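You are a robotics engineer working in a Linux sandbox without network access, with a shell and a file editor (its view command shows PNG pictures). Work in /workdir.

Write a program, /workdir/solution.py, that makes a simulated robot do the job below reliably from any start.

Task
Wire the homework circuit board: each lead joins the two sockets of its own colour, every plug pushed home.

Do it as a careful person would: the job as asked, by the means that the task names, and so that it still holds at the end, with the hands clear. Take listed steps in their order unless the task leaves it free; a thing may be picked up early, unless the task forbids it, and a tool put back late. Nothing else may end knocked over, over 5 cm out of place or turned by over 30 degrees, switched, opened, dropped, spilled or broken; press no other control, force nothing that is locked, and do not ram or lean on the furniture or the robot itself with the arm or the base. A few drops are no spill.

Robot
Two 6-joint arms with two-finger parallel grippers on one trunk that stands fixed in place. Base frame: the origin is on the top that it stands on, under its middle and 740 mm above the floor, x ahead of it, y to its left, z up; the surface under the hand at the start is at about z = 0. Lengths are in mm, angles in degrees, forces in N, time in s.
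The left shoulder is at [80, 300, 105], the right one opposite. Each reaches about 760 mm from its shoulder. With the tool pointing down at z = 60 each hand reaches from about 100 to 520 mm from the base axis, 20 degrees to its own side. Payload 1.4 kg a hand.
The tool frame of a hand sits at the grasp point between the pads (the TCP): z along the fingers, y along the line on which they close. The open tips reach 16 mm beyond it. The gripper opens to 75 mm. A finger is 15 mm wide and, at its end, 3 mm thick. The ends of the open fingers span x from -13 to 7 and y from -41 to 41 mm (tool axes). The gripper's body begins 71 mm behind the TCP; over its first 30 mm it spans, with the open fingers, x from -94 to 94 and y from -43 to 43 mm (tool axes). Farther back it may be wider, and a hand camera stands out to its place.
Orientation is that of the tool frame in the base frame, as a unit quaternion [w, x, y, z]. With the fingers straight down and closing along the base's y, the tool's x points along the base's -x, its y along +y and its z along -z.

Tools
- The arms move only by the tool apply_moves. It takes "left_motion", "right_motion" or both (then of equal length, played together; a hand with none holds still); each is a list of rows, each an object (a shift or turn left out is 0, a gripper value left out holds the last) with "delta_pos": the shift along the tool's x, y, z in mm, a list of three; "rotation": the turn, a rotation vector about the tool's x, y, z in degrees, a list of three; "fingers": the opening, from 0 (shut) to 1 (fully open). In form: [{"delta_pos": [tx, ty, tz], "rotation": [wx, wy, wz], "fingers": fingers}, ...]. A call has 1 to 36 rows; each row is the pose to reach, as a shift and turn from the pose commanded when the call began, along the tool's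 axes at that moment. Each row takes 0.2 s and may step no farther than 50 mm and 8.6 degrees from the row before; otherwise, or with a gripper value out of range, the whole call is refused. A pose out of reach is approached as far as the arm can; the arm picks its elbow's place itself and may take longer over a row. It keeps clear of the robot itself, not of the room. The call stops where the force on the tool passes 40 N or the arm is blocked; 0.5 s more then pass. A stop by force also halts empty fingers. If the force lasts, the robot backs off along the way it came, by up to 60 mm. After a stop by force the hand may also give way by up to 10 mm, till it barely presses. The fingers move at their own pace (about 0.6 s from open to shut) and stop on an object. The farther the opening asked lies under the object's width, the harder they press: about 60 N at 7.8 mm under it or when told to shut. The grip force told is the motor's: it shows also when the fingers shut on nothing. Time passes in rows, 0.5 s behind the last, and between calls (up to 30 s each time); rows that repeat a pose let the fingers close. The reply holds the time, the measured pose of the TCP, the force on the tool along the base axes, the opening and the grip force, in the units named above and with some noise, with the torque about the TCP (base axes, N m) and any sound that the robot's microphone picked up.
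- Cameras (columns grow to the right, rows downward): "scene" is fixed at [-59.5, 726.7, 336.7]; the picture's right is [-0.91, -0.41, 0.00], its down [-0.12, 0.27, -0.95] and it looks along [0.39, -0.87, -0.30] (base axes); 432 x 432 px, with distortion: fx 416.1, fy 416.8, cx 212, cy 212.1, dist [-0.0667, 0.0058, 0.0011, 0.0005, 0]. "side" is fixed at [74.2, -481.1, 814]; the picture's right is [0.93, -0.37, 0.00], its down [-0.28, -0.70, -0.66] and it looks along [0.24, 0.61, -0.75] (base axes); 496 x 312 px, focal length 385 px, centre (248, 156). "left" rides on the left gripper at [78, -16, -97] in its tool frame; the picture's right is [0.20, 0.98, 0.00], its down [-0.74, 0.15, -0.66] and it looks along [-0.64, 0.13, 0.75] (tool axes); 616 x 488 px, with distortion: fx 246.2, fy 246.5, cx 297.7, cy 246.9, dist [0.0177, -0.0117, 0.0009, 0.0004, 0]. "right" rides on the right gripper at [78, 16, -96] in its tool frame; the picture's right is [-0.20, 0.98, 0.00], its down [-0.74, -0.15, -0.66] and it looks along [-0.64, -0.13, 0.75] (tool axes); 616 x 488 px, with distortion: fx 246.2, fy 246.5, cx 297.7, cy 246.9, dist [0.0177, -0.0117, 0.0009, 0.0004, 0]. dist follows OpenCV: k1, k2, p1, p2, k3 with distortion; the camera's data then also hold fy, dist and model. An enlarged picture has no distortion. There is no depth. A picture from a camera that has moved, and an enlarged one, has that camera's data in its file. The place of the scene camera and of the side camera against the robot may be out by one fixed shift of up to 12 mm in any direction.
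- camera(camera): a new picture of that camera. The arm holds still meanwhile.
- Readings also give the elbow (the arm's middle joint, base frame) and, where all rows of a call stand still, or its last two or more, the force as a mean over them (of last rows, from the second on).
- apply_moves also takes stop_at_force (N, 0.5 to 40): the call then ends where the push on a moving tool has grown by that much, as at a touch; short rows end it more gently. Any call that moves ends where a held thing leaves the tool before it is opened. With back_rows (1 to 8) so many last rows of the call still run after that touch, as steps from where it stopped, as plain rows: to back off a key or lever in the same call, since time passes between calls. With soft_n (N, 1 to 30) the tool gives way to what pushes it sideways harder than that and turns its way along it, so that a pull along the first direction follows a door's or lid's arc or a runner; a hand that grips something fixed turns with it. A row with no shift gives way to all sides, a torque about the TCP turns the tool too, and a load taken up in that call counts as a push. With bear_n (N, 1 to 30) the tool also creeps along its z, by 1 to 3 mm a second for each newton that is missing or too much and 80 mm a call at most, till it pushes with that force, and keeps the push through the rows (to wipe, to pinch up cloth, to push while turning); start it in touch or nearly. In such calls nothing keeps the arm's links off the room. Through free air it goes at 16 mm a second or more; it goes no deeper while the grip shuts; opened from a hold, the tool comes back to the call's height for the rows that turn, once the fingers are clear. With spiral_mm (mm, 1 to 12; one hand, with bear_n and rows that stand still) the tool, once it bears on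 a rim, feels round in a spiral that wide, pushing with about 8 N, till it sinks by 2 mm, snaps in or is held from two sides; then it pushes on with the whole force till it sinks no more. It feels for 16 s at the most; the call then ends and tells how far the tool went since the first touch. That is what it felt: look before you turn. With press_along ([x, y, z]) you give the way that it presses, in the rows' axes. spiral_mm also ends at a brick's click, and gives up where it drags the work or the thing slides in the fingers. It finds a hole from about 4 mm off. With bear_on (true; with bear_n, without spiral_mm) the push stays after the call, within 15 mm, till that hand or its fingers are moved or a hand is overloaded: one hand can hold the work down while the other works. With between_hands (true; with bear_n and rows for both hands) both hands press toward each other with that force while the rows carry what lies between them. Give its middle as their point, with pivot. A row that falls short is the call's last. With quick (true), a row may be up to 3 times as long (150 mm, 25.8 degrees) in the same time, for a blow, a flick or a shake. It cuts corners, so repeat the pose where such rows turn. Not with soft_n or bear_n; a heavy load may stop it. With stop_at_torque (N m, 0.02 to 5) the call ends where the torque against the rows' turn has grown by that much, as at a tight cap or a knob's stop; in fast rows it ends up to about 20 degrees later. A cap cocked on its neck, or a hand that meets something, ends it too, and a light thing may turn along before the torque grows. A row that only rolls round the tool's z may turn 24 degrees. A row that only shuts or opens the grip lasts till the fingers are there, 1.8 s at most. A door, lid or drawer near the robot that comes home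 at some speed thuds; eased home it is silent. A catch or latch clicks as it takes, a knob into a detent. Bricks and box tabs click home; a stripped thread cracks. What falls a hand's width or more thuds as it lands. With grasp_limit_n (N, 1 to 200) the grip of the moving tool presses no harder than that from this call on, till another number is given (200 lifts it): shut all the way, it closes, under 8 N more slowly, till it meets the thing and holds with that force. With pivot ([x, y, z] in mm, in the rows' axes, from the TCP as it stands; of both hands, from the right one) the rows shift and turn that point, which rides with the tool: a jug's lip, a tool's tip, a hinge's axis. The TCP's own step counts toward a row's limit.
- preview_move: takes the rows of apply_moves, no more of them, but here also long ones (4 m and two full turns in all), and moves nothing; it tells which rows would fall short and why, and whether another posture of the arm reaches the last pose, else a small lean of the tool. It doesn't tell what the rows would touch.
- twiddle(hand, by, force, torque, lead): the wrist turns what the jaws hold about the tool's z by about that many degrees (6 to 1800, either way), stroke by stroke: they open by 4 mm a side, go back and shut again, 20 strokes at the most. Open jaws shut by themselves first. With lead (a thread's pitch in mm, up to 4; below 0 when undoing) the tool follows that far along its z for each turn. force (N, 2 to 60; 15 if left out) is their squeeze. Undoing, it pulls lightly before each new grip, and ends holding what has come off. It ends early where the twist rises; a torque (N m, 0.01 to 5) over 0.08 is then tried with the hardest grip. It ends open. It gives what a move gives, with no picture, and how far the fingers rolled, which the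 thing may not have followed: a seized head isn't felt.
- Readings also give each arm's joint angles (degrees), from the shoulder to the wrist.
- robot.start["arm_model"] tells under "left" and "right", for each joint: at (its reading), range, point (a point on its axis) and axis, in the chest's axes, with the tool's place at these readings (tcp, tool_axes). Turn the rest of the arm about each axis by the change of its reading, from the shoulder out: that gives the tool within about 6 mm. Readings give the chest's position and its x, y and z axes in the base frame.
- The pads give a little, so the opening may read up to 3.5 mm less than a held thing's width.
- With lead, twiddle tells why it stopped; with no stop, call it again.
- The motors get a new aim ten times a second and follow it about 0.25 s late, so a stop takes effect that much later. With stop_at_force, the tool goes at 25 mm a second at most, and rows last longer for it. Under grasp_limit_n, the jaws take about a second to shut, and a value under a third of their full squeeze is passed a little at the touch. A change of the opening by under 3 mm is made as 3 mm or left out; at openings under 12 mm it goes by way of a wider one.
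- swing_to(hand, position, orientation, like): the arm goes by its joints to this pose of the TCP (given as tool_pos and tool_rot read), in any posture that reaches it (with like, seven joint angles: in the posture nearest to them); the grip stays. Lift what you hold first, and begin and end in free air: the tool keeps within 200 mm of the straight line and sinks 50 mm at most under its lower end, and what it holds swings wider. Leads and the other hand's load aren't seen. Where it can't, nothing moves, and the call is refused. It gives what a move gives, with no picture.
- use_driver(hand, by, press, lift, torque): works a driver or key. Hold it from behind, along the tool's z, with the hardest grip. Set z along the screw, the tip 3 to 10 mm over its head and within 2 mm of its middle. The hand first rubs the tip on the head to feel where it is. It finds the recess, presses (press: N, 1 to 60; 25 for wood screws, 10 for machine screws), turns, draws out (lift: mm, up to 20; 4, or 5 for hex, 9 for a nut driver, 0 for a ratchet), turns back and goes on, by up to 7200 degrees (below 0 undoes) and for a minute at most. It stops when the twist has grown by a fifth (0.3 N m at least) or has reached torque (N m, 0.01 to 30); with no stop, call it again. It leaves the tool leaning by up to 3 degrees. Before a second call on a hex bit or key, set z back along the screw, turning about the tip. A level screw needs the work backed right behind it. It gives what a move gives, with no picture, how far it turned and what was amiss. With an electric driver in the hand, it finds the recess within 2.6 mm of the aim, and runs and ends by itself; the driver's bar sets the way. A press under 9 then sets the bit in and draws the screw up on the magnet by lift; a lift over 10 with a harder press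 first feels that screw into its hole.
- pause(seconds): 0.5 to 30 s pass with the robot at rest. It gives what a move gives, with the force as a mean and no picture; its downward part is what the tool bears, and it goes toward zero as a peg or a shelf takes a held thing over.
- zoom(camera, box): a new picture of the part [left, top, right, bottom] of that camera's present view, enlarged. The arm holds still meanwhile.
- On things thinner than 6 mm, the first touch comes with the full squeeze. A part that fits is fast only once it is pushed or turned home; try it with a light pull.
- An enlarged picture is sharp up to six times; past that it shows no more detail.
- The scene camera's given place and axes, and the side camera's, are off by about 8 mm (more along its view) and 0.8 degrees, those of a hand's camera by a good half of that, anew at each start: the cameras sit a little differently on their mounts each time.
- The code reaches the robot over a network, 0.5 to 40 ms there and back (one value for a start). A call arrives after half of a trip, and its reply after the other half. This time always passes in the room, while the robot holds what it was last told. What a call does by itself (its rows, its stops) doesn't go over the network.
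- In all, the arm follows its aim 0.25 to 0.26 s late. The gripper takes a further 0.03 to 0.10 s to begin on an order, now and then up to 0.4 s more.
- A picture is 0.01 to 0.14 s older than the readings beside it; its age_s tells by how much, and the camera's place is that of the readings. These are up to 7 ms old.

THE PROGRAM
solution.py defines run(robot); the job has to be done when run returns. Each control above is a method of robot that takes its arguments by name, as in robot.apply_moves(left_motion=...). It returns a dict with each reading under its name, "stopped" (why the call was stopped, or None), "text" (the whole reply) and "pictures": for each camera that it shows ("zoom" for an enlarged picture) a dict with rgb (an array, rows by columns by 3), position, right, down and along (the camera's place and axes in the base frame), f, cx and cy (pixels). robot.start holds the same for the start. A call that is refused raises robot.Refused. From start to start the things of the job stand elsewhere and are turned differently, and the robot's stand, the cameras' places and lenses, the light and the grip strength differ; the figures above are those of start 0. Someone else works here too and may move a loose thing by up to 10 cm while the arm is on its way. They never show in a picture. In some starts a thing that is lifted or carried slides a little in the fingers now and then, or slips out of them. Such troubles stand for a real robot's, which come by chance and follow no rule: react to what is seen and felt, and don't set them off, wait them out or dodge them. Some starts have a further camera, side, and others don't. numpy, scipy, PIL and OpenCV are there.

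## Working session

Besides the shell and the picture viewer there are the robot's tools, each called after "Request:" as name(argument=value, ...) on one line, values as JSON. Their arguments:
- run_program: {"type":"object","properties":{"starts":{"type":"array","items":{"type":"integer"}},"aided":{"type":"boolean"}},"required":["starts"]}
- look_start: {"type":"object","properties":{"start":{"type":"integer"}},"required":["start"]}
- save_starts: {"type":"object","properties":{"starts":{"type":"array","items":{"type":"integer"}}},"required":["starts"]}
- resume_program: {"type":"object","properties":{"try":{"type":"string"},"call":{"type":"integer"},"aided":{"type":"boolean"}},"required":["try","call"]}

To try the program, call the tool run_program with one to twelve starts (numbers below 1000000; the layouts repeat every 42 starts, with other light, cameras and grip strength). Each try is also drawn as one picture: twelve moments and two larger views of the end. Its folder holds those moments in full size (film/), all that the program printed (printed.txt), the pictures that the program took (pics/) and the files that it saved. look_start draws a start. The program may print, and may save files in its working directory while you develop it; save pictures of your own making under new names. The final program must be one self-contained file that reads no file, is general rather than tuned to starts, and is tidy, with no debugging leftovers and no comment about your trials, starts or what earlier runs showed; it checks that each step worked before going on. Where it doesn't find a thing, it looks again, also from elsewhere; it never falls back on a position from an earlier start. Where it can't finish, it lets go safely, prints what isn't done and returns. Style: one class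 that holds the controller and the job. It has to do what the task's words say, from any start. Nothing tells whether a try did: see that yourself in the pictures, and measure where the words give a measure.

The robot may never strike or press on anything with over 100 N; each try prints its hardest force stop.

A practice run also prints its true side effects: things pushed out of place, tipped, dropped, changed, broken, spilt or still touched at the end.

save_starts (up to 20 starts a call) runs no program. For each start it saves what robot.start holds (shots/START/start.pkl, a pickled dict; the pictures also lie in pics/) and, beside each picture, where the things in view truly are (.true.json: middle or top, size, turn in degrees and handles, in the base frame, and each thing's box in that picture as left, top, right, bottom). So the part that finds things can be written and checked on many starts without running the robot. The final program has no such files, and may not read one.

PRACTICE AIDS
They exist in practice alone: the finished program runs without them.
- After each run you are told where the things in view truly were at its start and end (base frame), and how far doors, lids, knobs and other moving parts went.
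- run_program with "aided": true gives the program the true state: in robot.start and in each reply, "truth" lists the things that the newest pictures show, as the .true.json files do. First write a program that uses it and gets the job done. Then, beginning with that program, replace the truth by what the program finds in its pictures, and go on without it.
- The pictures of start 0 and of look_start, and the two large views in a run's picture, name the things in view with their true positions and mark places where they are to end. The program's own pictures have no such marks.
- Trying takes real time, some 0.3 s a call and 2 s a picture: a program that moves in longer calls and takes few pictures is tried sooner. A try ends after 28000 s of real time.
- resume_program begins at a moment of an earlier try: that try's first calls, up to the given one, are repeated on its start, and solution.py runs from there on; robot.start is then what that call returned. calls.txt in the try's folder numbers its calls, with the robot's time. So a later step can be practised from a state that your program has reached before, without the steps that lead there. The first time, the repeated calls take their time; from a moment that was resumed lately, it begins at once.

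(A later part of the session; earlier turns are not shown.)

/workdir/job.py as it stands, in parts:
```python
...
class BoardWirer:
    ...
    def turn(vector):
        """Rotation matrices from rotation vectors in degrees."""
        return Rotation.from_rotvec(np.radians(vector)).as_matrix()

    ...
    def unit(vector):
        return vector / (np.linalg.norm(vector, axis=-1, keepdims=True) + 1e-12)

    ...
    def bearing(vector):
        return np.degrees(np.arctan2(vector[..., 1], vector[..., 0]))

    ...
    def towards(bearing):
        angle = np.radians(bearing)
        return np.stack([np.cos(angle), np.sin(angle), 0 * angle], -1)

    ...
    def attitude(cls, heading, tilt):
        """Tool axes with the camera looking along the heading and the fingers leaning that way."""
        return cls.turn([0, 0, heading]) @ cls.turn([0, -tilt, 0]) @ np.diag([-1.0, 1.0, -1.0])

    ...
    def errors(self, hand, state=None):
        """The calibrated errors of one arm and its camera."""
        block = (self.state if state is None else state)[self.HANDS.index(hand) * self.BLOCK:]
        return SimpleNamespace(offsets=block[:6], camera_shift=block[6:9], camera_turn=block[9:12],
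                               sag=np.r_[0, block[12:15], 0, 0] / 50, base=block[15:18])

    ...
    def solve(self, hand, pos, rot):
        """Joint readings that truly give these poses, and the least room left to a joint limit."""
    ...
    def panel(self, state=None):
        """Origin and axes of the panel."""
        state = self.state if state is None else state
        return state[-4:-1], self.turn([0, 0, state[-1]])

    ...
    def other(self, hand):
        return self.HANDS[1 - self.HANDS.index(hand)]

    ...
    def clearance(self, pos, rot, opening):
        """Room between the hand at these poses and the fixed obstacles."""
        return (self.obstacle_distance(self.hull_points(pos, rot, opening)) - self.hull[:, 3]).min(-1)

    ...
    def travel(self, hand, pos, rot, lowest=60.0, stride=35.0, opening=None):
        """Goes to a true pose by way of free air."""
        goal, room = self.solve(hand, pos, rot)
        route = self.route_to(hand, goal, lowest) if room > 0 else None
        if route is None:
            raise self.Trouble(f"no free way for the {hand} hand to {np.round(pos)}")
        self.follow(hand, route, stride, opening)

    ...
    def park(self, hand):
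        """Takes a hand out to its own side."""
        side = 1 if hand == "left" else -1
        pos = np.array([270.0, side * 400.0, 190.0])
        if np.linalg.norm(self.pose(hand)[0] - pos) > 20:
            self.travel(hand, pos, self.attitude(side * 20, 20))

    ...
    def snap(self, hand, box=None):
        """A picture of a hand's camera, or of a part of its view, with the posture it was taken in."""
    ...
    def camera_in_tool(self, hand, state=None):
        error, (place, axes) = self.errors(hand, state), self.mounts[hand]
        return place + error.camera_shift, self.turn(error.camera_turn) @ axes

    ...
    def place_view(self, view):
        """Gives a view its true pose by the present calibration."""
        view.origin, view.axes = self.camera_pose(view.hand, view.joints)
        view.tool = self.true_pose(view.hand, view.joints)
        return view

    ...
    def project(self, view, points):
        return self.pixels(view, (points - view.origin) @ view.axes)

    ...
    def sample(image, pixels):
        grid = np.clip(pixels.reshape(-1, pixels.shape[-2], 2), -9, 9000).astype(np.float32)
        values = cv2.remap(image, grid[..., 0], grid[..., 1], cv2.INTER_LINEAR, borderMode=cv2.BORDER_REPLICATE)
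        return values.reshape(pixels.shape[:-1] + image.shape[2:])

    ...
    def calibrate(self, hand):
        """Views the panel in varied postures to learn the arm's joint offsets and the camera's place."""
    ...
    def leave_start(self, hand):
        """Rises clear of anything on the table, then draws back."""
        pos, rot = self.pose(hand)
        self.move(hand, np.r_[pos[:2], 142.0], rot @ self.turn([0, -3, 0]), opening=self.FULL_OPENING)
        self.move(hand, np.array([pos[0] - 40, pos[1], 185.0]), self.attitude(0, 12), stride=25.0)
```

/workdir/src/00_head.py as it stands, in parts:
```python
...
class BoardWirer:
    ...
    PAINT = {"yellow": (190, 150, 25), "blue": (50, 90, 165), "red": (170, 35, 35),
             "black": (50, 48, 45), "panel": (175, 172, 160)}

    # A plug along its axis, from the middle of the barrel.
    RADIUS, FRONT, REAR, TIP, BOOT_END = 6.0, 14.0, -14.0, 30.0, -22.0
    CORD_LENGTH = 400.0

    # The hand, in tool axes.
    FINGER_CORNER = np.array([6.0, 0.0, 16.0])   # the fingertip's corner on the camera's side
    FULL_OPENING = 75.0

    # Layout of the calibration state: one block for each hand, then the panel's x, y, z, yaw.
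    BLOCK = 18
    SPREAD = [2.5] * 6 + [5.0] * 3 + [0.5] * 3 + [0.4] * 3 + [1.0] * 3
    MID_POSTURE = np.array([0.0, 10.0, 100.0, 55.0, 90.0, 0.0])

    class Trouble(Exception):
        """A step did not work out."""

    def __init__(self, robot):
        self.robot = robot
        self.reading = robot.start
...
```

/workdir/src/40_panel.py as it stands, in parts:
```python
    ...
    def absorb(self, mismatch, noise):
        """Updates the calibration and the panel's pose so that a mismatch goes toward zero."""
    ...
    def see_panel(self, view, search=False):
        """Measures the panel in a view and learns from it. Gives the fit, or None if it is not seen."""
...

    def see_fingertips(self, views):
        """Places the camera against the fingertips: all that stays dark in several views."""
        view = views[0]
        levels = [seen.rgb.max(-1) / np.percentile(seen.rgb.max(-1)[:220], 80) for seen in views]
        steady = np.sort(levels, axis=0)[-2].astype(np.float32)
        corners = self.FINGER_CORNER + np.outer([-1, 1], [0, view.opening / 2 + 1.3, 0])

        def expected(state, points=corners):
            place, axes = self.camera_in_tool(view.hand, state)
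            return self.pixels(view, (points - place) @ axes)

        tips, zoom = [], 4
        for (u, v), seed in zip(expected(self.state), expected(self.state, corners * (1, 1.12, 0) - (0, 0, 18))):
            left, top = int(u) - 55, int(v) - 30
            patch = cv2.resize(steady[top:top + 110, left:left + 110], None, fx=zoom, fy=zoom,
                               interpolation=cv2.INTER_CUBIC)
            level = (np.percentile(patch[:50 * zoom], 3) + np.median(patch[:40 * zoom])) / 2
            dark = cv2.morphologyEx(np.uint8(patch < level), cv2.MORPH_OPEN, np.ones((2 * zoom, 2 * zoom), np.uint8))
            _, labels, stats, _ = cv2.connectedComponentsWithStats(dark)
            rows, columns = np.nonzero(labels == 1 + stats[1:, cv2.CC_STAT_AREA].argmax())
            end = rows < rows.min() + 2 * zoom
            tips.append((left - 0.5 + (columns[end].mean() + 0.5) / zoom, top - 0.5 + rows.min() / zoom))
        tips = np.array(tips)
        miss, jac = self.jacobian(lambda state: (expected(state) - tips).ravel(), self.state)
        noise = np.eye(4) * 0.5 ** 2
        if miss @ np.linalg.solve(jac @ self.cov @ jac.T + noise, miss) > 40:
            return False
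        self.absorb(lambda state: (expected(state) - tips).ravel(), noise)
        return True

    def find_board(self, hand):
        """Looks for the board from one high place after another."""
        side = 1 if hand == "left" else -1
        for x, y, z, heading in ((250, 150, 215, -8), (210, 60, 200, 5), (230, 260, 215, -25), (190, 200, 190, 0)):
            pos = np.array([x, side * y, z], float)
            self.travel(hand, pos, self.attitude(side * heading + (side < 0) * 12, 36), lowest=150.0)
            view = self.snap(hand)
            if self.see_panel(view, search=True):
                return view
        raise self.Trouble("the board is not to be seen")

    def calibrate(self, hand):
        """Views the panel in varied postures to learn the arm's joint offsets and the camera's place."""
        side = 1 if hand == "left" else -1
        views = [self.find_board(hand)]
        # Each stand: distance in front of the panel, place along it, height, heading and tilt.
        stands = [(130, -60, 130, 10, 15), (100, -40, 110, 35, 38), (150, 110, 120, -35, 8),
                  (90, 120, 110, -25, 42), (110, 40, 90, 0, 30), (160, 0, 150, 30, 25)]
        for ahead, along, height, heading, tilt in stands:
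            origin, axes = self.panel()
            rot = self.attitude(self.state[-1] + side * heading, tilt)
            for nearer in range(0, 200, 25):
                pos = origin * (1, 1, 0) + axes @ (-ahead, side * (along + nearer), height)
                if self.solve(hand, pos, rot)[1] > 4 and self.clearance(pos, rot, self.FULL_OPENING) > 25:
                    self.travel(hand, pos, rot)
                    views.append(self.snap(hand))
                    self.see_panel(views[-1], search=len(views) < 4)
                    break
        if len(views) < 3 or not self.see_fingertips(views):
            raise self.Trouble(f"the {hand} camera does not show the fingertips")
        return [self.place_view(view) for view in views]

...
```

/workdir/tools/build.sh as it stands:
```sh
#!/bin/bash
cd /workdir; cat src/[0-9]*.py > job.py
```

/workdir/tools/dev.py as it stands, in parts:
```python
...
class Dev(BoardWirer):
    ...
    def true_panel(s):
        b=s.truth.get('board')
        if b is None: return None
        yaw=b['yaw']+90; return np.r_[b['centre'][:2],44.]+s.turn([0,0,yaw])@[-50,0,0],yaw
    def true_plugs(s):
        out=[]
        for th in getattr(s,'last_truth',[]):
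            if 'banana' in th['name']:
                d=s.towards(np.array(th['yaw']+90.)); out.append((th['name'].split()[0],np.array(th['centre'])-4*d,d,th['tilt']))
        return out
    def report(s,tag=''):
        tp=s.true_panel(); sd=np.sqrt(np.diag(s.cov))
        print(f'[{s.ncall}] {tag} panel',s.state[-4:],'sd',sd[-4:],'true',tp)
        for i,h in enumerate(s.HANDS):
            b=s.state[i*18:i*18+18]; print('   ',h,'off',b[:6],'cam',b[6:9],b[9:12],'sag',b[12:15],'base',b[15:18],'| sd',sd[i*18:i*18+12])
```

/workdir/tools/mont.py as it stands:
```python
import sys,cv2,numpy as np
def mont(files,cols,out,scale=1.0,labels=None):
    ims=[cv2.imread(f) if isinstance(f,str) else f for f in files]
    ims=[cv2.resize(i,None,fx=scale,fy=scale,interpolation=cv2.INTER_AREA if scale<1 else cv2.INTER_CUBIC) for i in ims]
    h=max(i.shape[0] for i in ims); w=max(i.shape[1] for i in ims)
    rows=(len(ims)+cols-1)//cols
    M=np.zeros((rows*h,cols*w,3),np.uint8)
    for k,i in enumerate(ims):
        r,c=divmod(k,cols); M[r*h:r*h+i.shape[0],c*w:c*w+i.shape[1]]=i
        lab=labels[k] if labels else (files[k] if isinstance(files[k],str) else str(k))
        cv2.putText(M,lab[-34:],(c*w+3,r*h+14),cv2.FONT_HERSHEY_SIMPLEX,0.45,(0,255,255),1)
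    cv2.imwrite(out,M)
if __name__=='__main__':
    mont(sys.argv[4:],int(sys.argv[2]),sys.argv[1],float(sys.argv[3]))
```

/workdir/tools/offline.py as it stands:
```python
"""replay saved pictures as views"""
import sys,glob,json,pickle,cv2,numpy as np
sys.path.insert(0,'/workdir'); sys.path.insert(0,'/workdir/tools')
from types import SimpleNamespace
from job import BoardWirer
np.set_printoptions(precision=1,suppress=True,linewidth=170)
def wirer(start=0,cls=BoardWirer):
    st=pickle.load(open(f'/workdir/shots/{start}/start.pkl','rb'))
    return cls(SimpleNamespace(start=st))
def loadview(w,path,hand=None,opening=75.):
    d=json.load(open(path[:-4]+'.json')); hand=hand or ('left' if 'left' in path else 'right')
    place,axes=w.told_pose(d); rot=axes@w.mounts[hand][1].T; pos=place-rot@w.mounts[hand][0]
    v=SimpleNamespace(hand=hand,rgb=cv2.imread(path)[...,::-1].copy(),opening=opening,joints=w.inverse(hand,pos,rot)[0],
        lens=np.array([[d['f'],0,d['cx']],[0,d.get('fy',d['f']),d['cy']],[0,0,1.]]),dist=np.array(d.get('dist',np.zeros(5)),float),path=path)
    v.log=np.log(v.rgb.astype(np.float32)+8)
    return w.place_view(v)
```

View /workdir/viz/m.png

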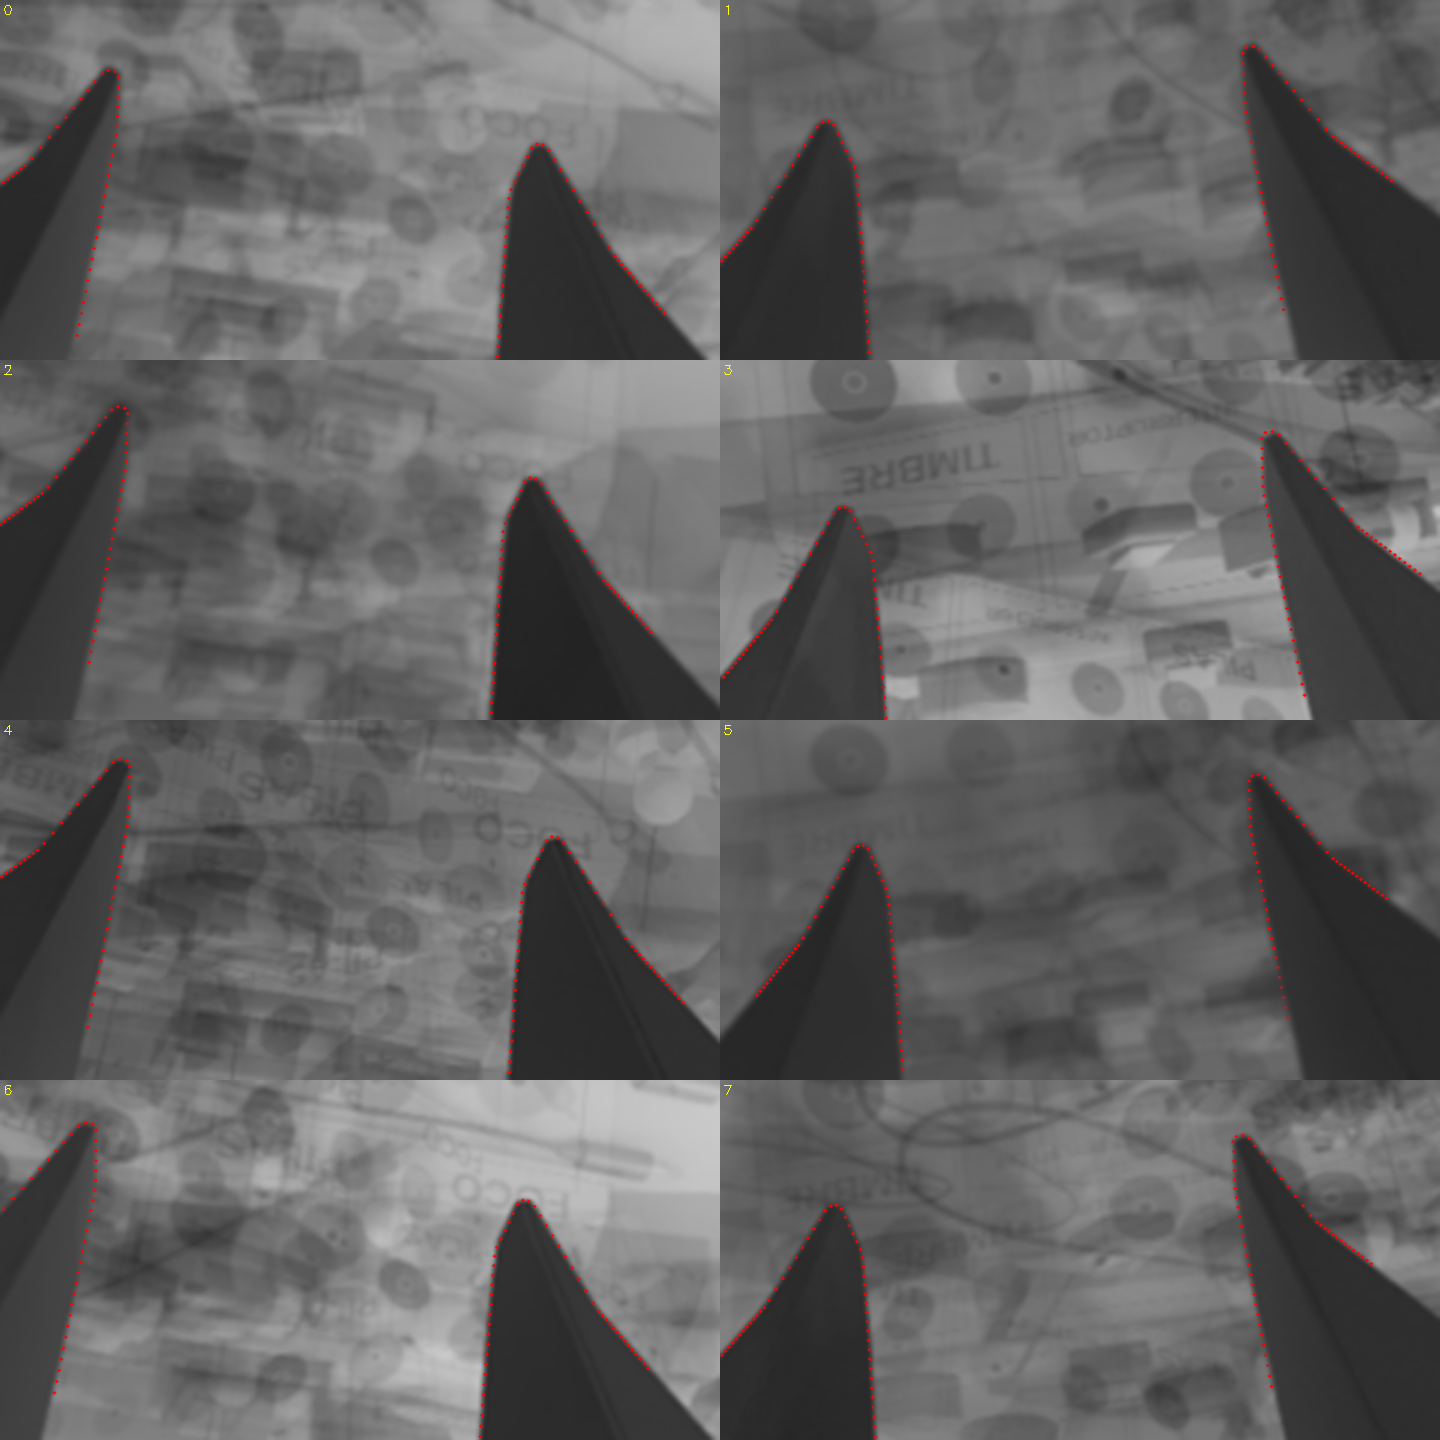

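```bash
cd /workdir && python3 - <<'E'
p='src/40_panel.py'; s=open(p).read()
old=s[s.index('    def see_fingertips('):s.index('    def find_board(')]
new='''    def see_fingers(self, views):
        """Places the camera against the fingers, by the outline that stays the same in several views."""
        view = views[0]
        corners = self.FINGER_OUTLINE + (0, view.opening / 2, 0)
        pieces = [a + (b - a) * (np.arange(count)[:, None] + 0.5) / count
                  for a, b, count in zip(corners, corners[1:], (14, 6, 2, 12, 6))]
        ways = np.repeat(self.unit(np.diff(corners, axis=0)), [len(piece) for piece in pieces], axis=0)
        points = np.vstack(pieces + [piece * (1, -1, 1) for piece in pieces])
        ways = np.vstack([ways, ways * (-1, 1, -1)])
        greys = [cv2.GaussianBlur(seen.log.mean(-1), (0, 0), 0.7) for seen in views]
        slopes = np.median(np.gradient(greys, axis=(2, 1)), axis=1).transpose(1, 2, 0).astype(np.float32)

        def expected(state, shift=0.0):
            place, axes = self.camera_in_tool(view.hand, state)
            return self.pixels(view, (points + shift - place) @ axes)

        normals = self.unit(expected(self.state, 0.1 * ways) - expected(self.state))[:, ::-1] * (1, -1)
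        axes, steps = self.camera_in_tool(view.hand)[1], np.arange(-10, 10.1, 0.5)
        shifts = np.array([axes @ (x, y, z) for x in steps for y in steps for z in (-6, -3, 0, 3, 6)])
        trials = expected(self.state, shifts[:, None])
        pixels = trials[np.minimum((self.sample(slopes, trials) * normals).sum(-1), 0.08).sum(-1).argmax()]
        offsets = np.arange(-2.5, 2.51, 0.25)
        rise = (self.sample(slopes, pixels[:, None] + offsets[:, None] * normals[:, None]) * normals[:, None]).sum(-1)
        weights = np.maximum(rise - 0.6 * rise.max(1, keepdims=True), 0) + 1e-9
        edges = pixels + (weights @ offsets / weights.sum(1))[:, None] * normals
        clear = rise.max(1) > 0.03
        if clear.mean() < 0.7:
            return False
        self.absorb(lambda state: ((expected(state) - edges) * normals).sum(1)[clear], np.eye(clear.sum()) * 0.8 ** 2)
        return True

'''
s=s.replace(old,new).replace('see_fingertips','see_fingers').replace('does not show the fingertips','does not show its fingers'); open(p,'w').write(s)
p='src/00_head.py'; s=open(p).read()
s=s.replace('''    FINGER_CORNER = np.array([6.0, 0.0, 16.0])   # the fingertip's corner on the camera's side
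''','''    FINGER_OUTLINE = np.array([(-29.2, 0, -14), (-6.5, 0, 16), (6, 0, 16), (6, 2.3, 16), (6, 7.2, -10.5), (6, 11.9, -22)])
''').replace('[0.4] * 3 + [1.0] * 3','[0.5] * 3 + [3.0, 3.0, 1.5]')
open(p,'w').write(s)
E
tools/build.sh; python3 - <<'E'
import sys,time; sys.path.insert(0,'/workdir/tools')
from offline import *
for s in range(4):
  w=wirer(s)
  for h in w.HANDS:
    vs=[loadview(w,p) for p in sorted(glob.glob(f'/workdir/runs/008_start{s}/pics/*_{h}.png'))[1:]]
    for k,v in enumerate(vs): w.place_view(v); w.see_panel(v,search=k<3)
    a=w.errors(h).camera_shift.copy(); t=time.time(); ok=w.see_fingers(vs); e=w.errors(h)
    print(s,h,ok,round(time.time()-t,2),a,e.camera_shift,e.camera_turn,e.offsets,e.sag*50,e.base,w.state[-4:])
E
```

```text
0 left True 0.19 [2.9 0.7 2.7] [ 1.9 -0.8  6.6] [ 0.  -0.  -0.4] [-0.5  1.1 -1.3  3.8  1.   0.8] [ 0.   0.3  0.5 -0.1  0.   0. ] [ 0.  -0.   0.9] [464.2 112.8  43.6   9.2]
0 right True 0.23 [-3.6  3.4 -6.1] [-1.9  1.9  0.3] [ 0.1 -0.1  0.1] [ 3.1  1.4 -2.3 -0.7  4.4  2.3] [ 0.   0.4 -0.1 -0.9  0.   0. ] [-0.6  0.9  3.1] [468.4 118.9  42.4  10.3]
1 left True 0.18 [ 1.9 -0.9 -3.6] [ 1.2 -1.3 -1. ] [-0.3  0.2 -0.2] [-0.1  1.1 -1.5  0.7 -1.4 -0.8] [ 0.  -0.2  0.1 -0.3  0.   0. ] [0.  0.  0.7] [422.7 126.9  43.7 -17.2]
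1 right True 0.15 [ 2.8 -1.3  0.2] [ 1.7 -1.4  3.8] [ 0.1 -0.2 -0.2] [ 0.4 -0.1 -0.3 -2.1 -0.9  1.8] [ 0.   0.3  0.2 -0.2  0.   0. ] [-0.3 -1.5 -0. ] [426.1 135.3  43.7 -16.2]
2 left True 0.21 [-2.1 -1.7  3.5] [-2.5 -0.7  4.2] [ 0.5 -0.3  0.1] [-0.3  0.3 -0.5 -1.9  1.2  1.6] [ 0.  -0.1 -0.1 -0.3  0.   0. ] [-0.   0.  -0.6] [412.4 158.   44.3   6.4]
2 right True 0.21 [  5.5   1.  -11. ] [ 5.7 -1.4 -7.7] [-0.3 -0.3  0.1] [-1.   1.  -1.   1.7  1.1  4.3] [ 0.   0.4 -0.  -0.7  0.   0. ] [ 0.4 -1.2  1.8] [407.2 147.7  43.6   4.5]
3 left True 0.22 [-0.1  4.2  3.5] [-0.8  3.2  5.8] [-0.4 -0.5  0. ] [-0.1  0.7 -0.4  2.9 -3.3  0.3] [ 0.   0.1 -0.  -0.1  0.   0. ] [ 0.  -0.  -0.3] [413.8  62.1  44.2  -6.7]
3 right True 0.21 [ 2.2  2.6 -6.9] [ 2.1  1.7 -4. ] [ 0.  -0.1 -0.4] [ 1.8  0.  -0.6 -2.2  0.6 -3.2] [ 0.   0.4  0.  -0.6  0.   0. ] [-0.7 -0.1  0. ] [427.2  80.4  44.1  -3.7]
```

```bash
cd /workdir && python3 tools/mont.py viz/m.png 3 0.8 $(for s in 0 1 2 3; do ls runs/008_start$s/pics/*_left.png | sed -n '2p;5p;8p'; done)
```

```text
(no output)
```

View /workdir/viz/m.png

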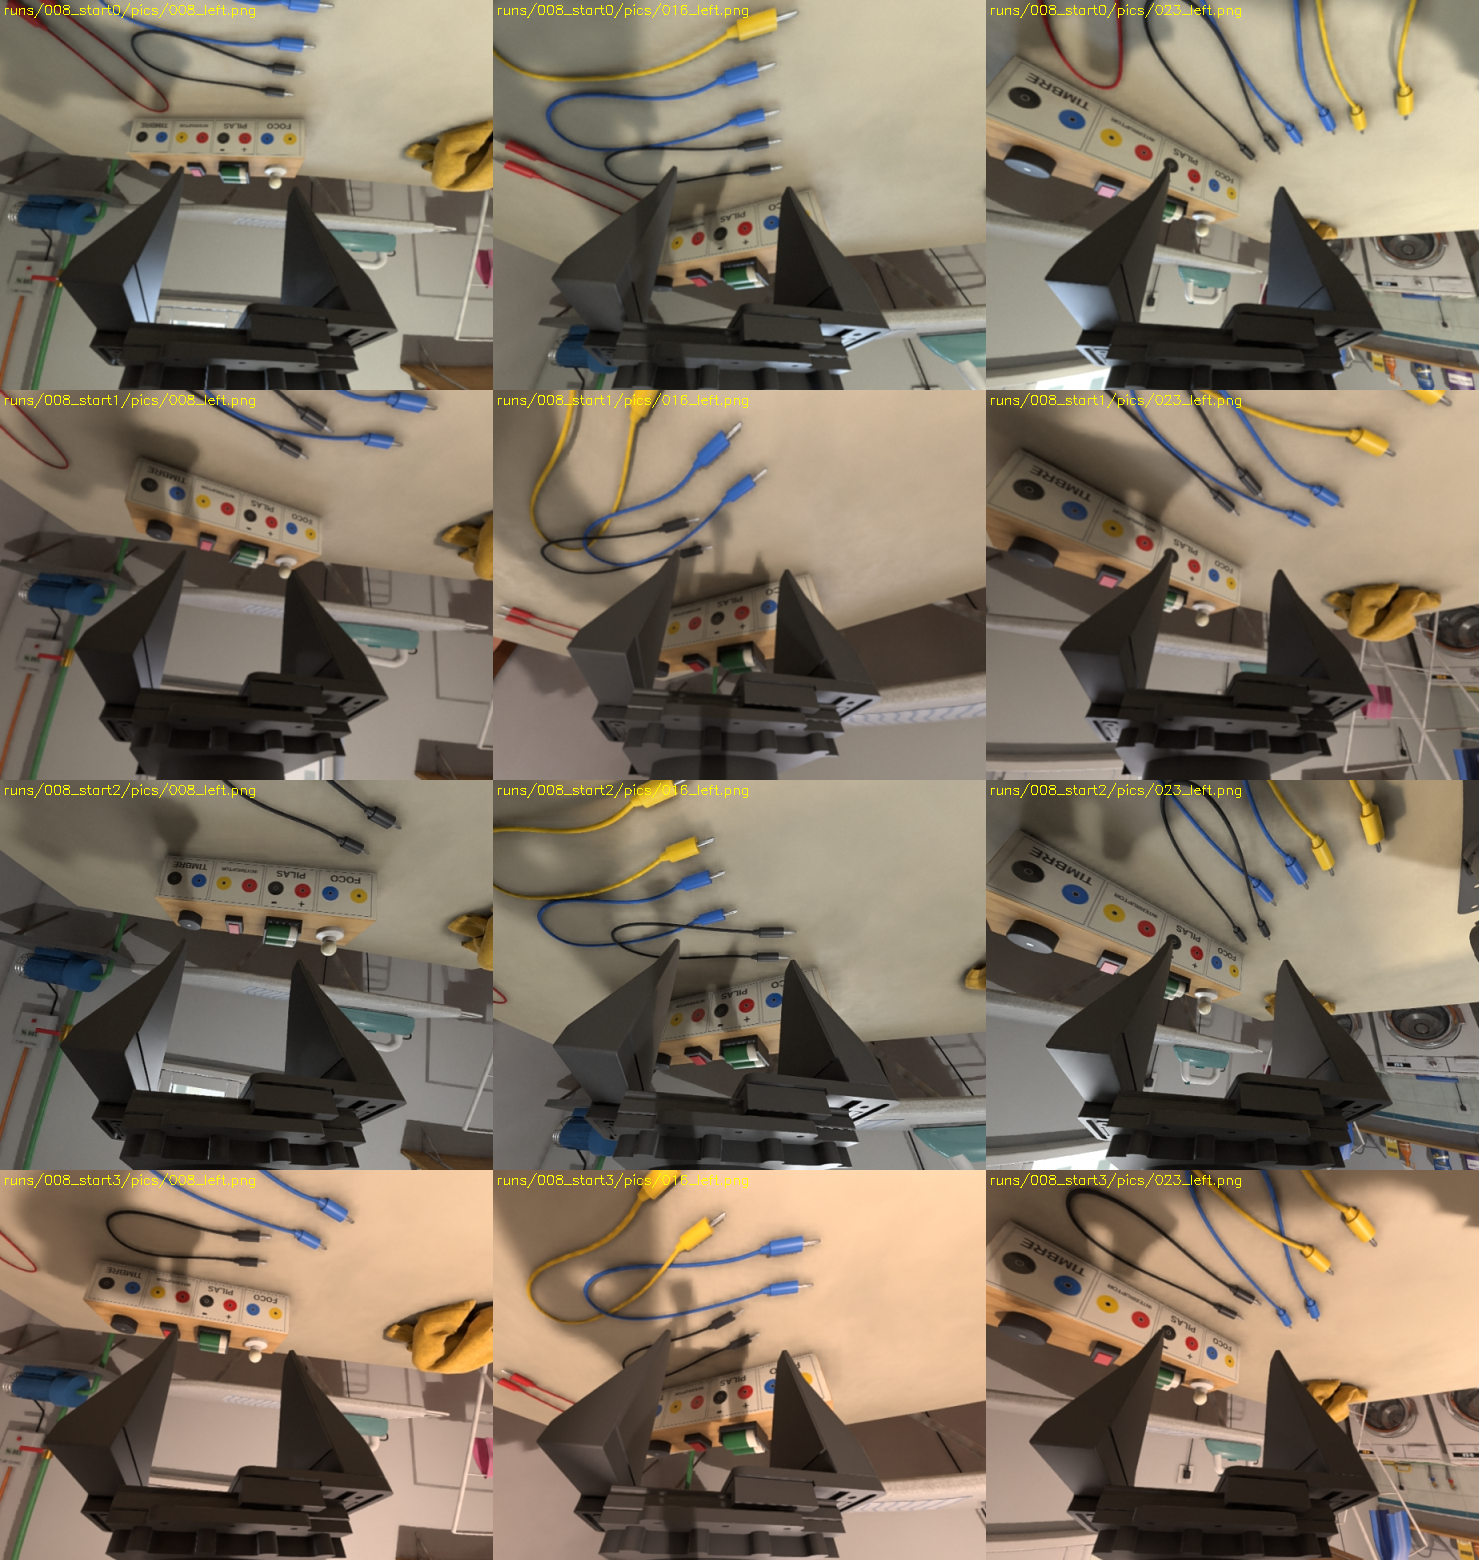

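```bash
cd /workdir && python3 - <<'E'
import sys,time; sys.path.insert(0,'/workdir/tools')
from offline import *
w=wirer(0)
# highest reachable TCP for survey attitudes
for tilt in (-15,-5,5,15):
  for heading in (-90,-45,0,45):
    row=[]
    for (x,y) in ((200,200),(300,200),(200,50),(300,50),(400,300),(300,400)):
        z=np.arange(40,260,10.); pos=np.stack([x+0*z,y+0*z,z],1); rot=np.broadcast_to(w.attitude(heading,tilt),(len(z),3,3))
        q,room=w.solve('left',pos,rot); ok=z[room>3]; row.append(int(ok.max()) if len(ok) else 0)
    print(tilt,heading,row)
E
python3 tools/mont.py viz/m.png 6 0.4 $(for s in $(seq 0 29); do ls shots/$s/pics/*_right.png; done)
```

```text
-15 -90 [130, 140, 100, 80, 150, 180]
-15 -45 [120, 100, 90, 40, 80, 140]
-15 0 [120, 100, 120, 80, 50, 100]
-15 45 [140, 140, 180, 150, 80, 100]
-5 -90 [140, 150, 140, 120, 150, 170]
-5 -45 [140, 140, 130, 100, 120, 150]
-5 0 [140, 140, 150, 120, 110, 140]
-5 45 [150, 150, 170, 150, 120, 140]
5 -90 [160, 170, 180, 160, 150, 150]
5 -45 [170, 180, 180, 160, 160, 170]
5 0 [170, 180, 170, 160, 160, 180]
5 45 [150, 170, 150, 150, 160, 180]
15 -90 [180, 180, 210, 190, 150, 130]
15 -45 [200, 220, 220, 210, 190, 180]
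15 0 [190, 220, 190, 190, 210, 220]
15 45 [150, 180, 140, 140, 190, 220]
```

View /workdir/viz/m.png

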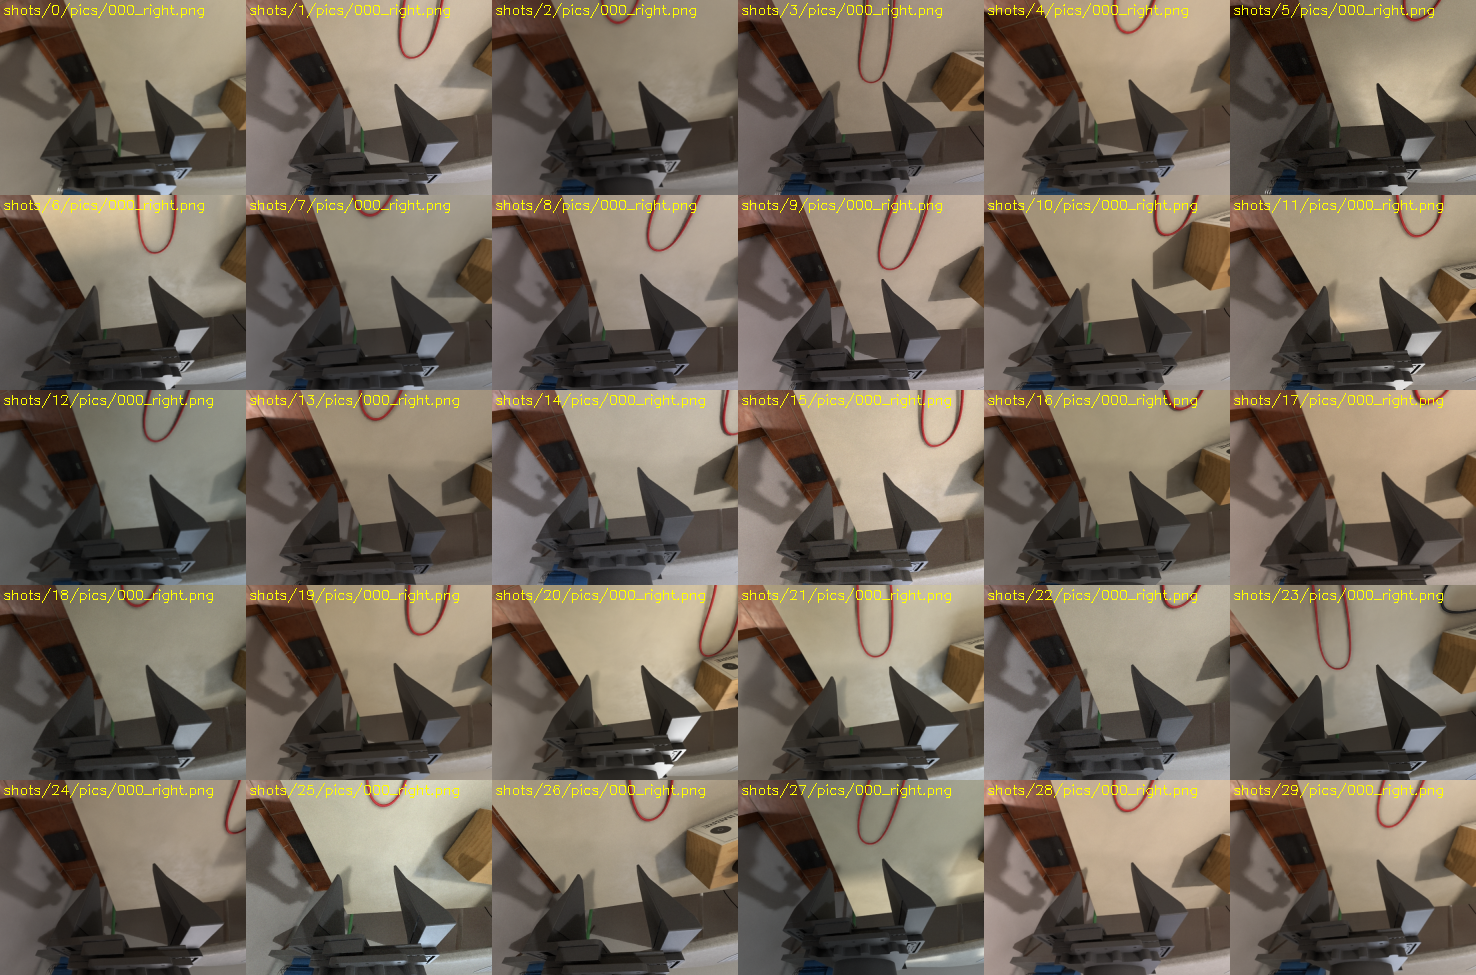

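```bash
cd /workdir && cat > solution.py <<'E'
import sys; sys.path.insert(0,'/workdir/tools')
from dev import *
def run(robot):
    w=Dev(robot); log=[]
    def keep(v,tag):
        log.append((tag,SimpleNamespace(**{k:x for k,x in vars(v).items() if k!='log'}),w.true_plugs()))
    from types import SimpleNamespace
    try:
        for h in w.HANDS: w.leave_start(h)
        w.park('right')
        for h in w.HANDS:
            w.calibrate(h); w.park(h)
        w.report()
        allp={}
        for h in w.HANDS:
            side=1 if h=='left' else -1
            for x,y in ((190,190),(320,200)):
                w.travel(h,np.array([x,side*y,160.]),w.attitude(-side*10,4))
                keep(w.snap(h),'survey')
                for p in w.true_plugs(): allp[tuple(p[1].round())]=p
            w.park(h)
        tp=w.true_panel(); o,A=w.panel(); D=A@w.turn([0,0,tp[1]]).T
        n=0
        for c,p,d,_ in allp.values():
            p=(p-tp[0])@D.T+o; p[2]=6; d=D@d
            for h in w.HANDS:
                done=False
                for flip,tilt in ((0,35),(0,5),(180,5)):
                    R=w.attitude(w.bearing(d)+flip,tilt); pos=p+[0,0,55]-20*w.towards(w.bearing(d)+flip)
                    if w.solve(h,pos,R)[1]>3 and w.clearance(pos,R,75)>15:
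                        try:
                            w.park(w.other(h)); w.travel(h,pos,R)
                        except w.Trouble as e: print(e); continue
                        v=w.snap(h); v.guess=(c,p,d); keep(v,'close'); u=w.project(v,p)
                        v=w.snap(h,[u[0]-77,u[1]-61,u[0]+77,u[1]+61]); v.guess=(c,p,d); keep(v,'zoom'); done=True; break
                if done and n%2: break
            n+=1
    except Exception: traceback.print_exc(file=sys.stdout)
    pickle.dump((w.state,w.cov,w.true_panel(),log),open('log.pkl','wb'))
E
```

```text
(no output)
```

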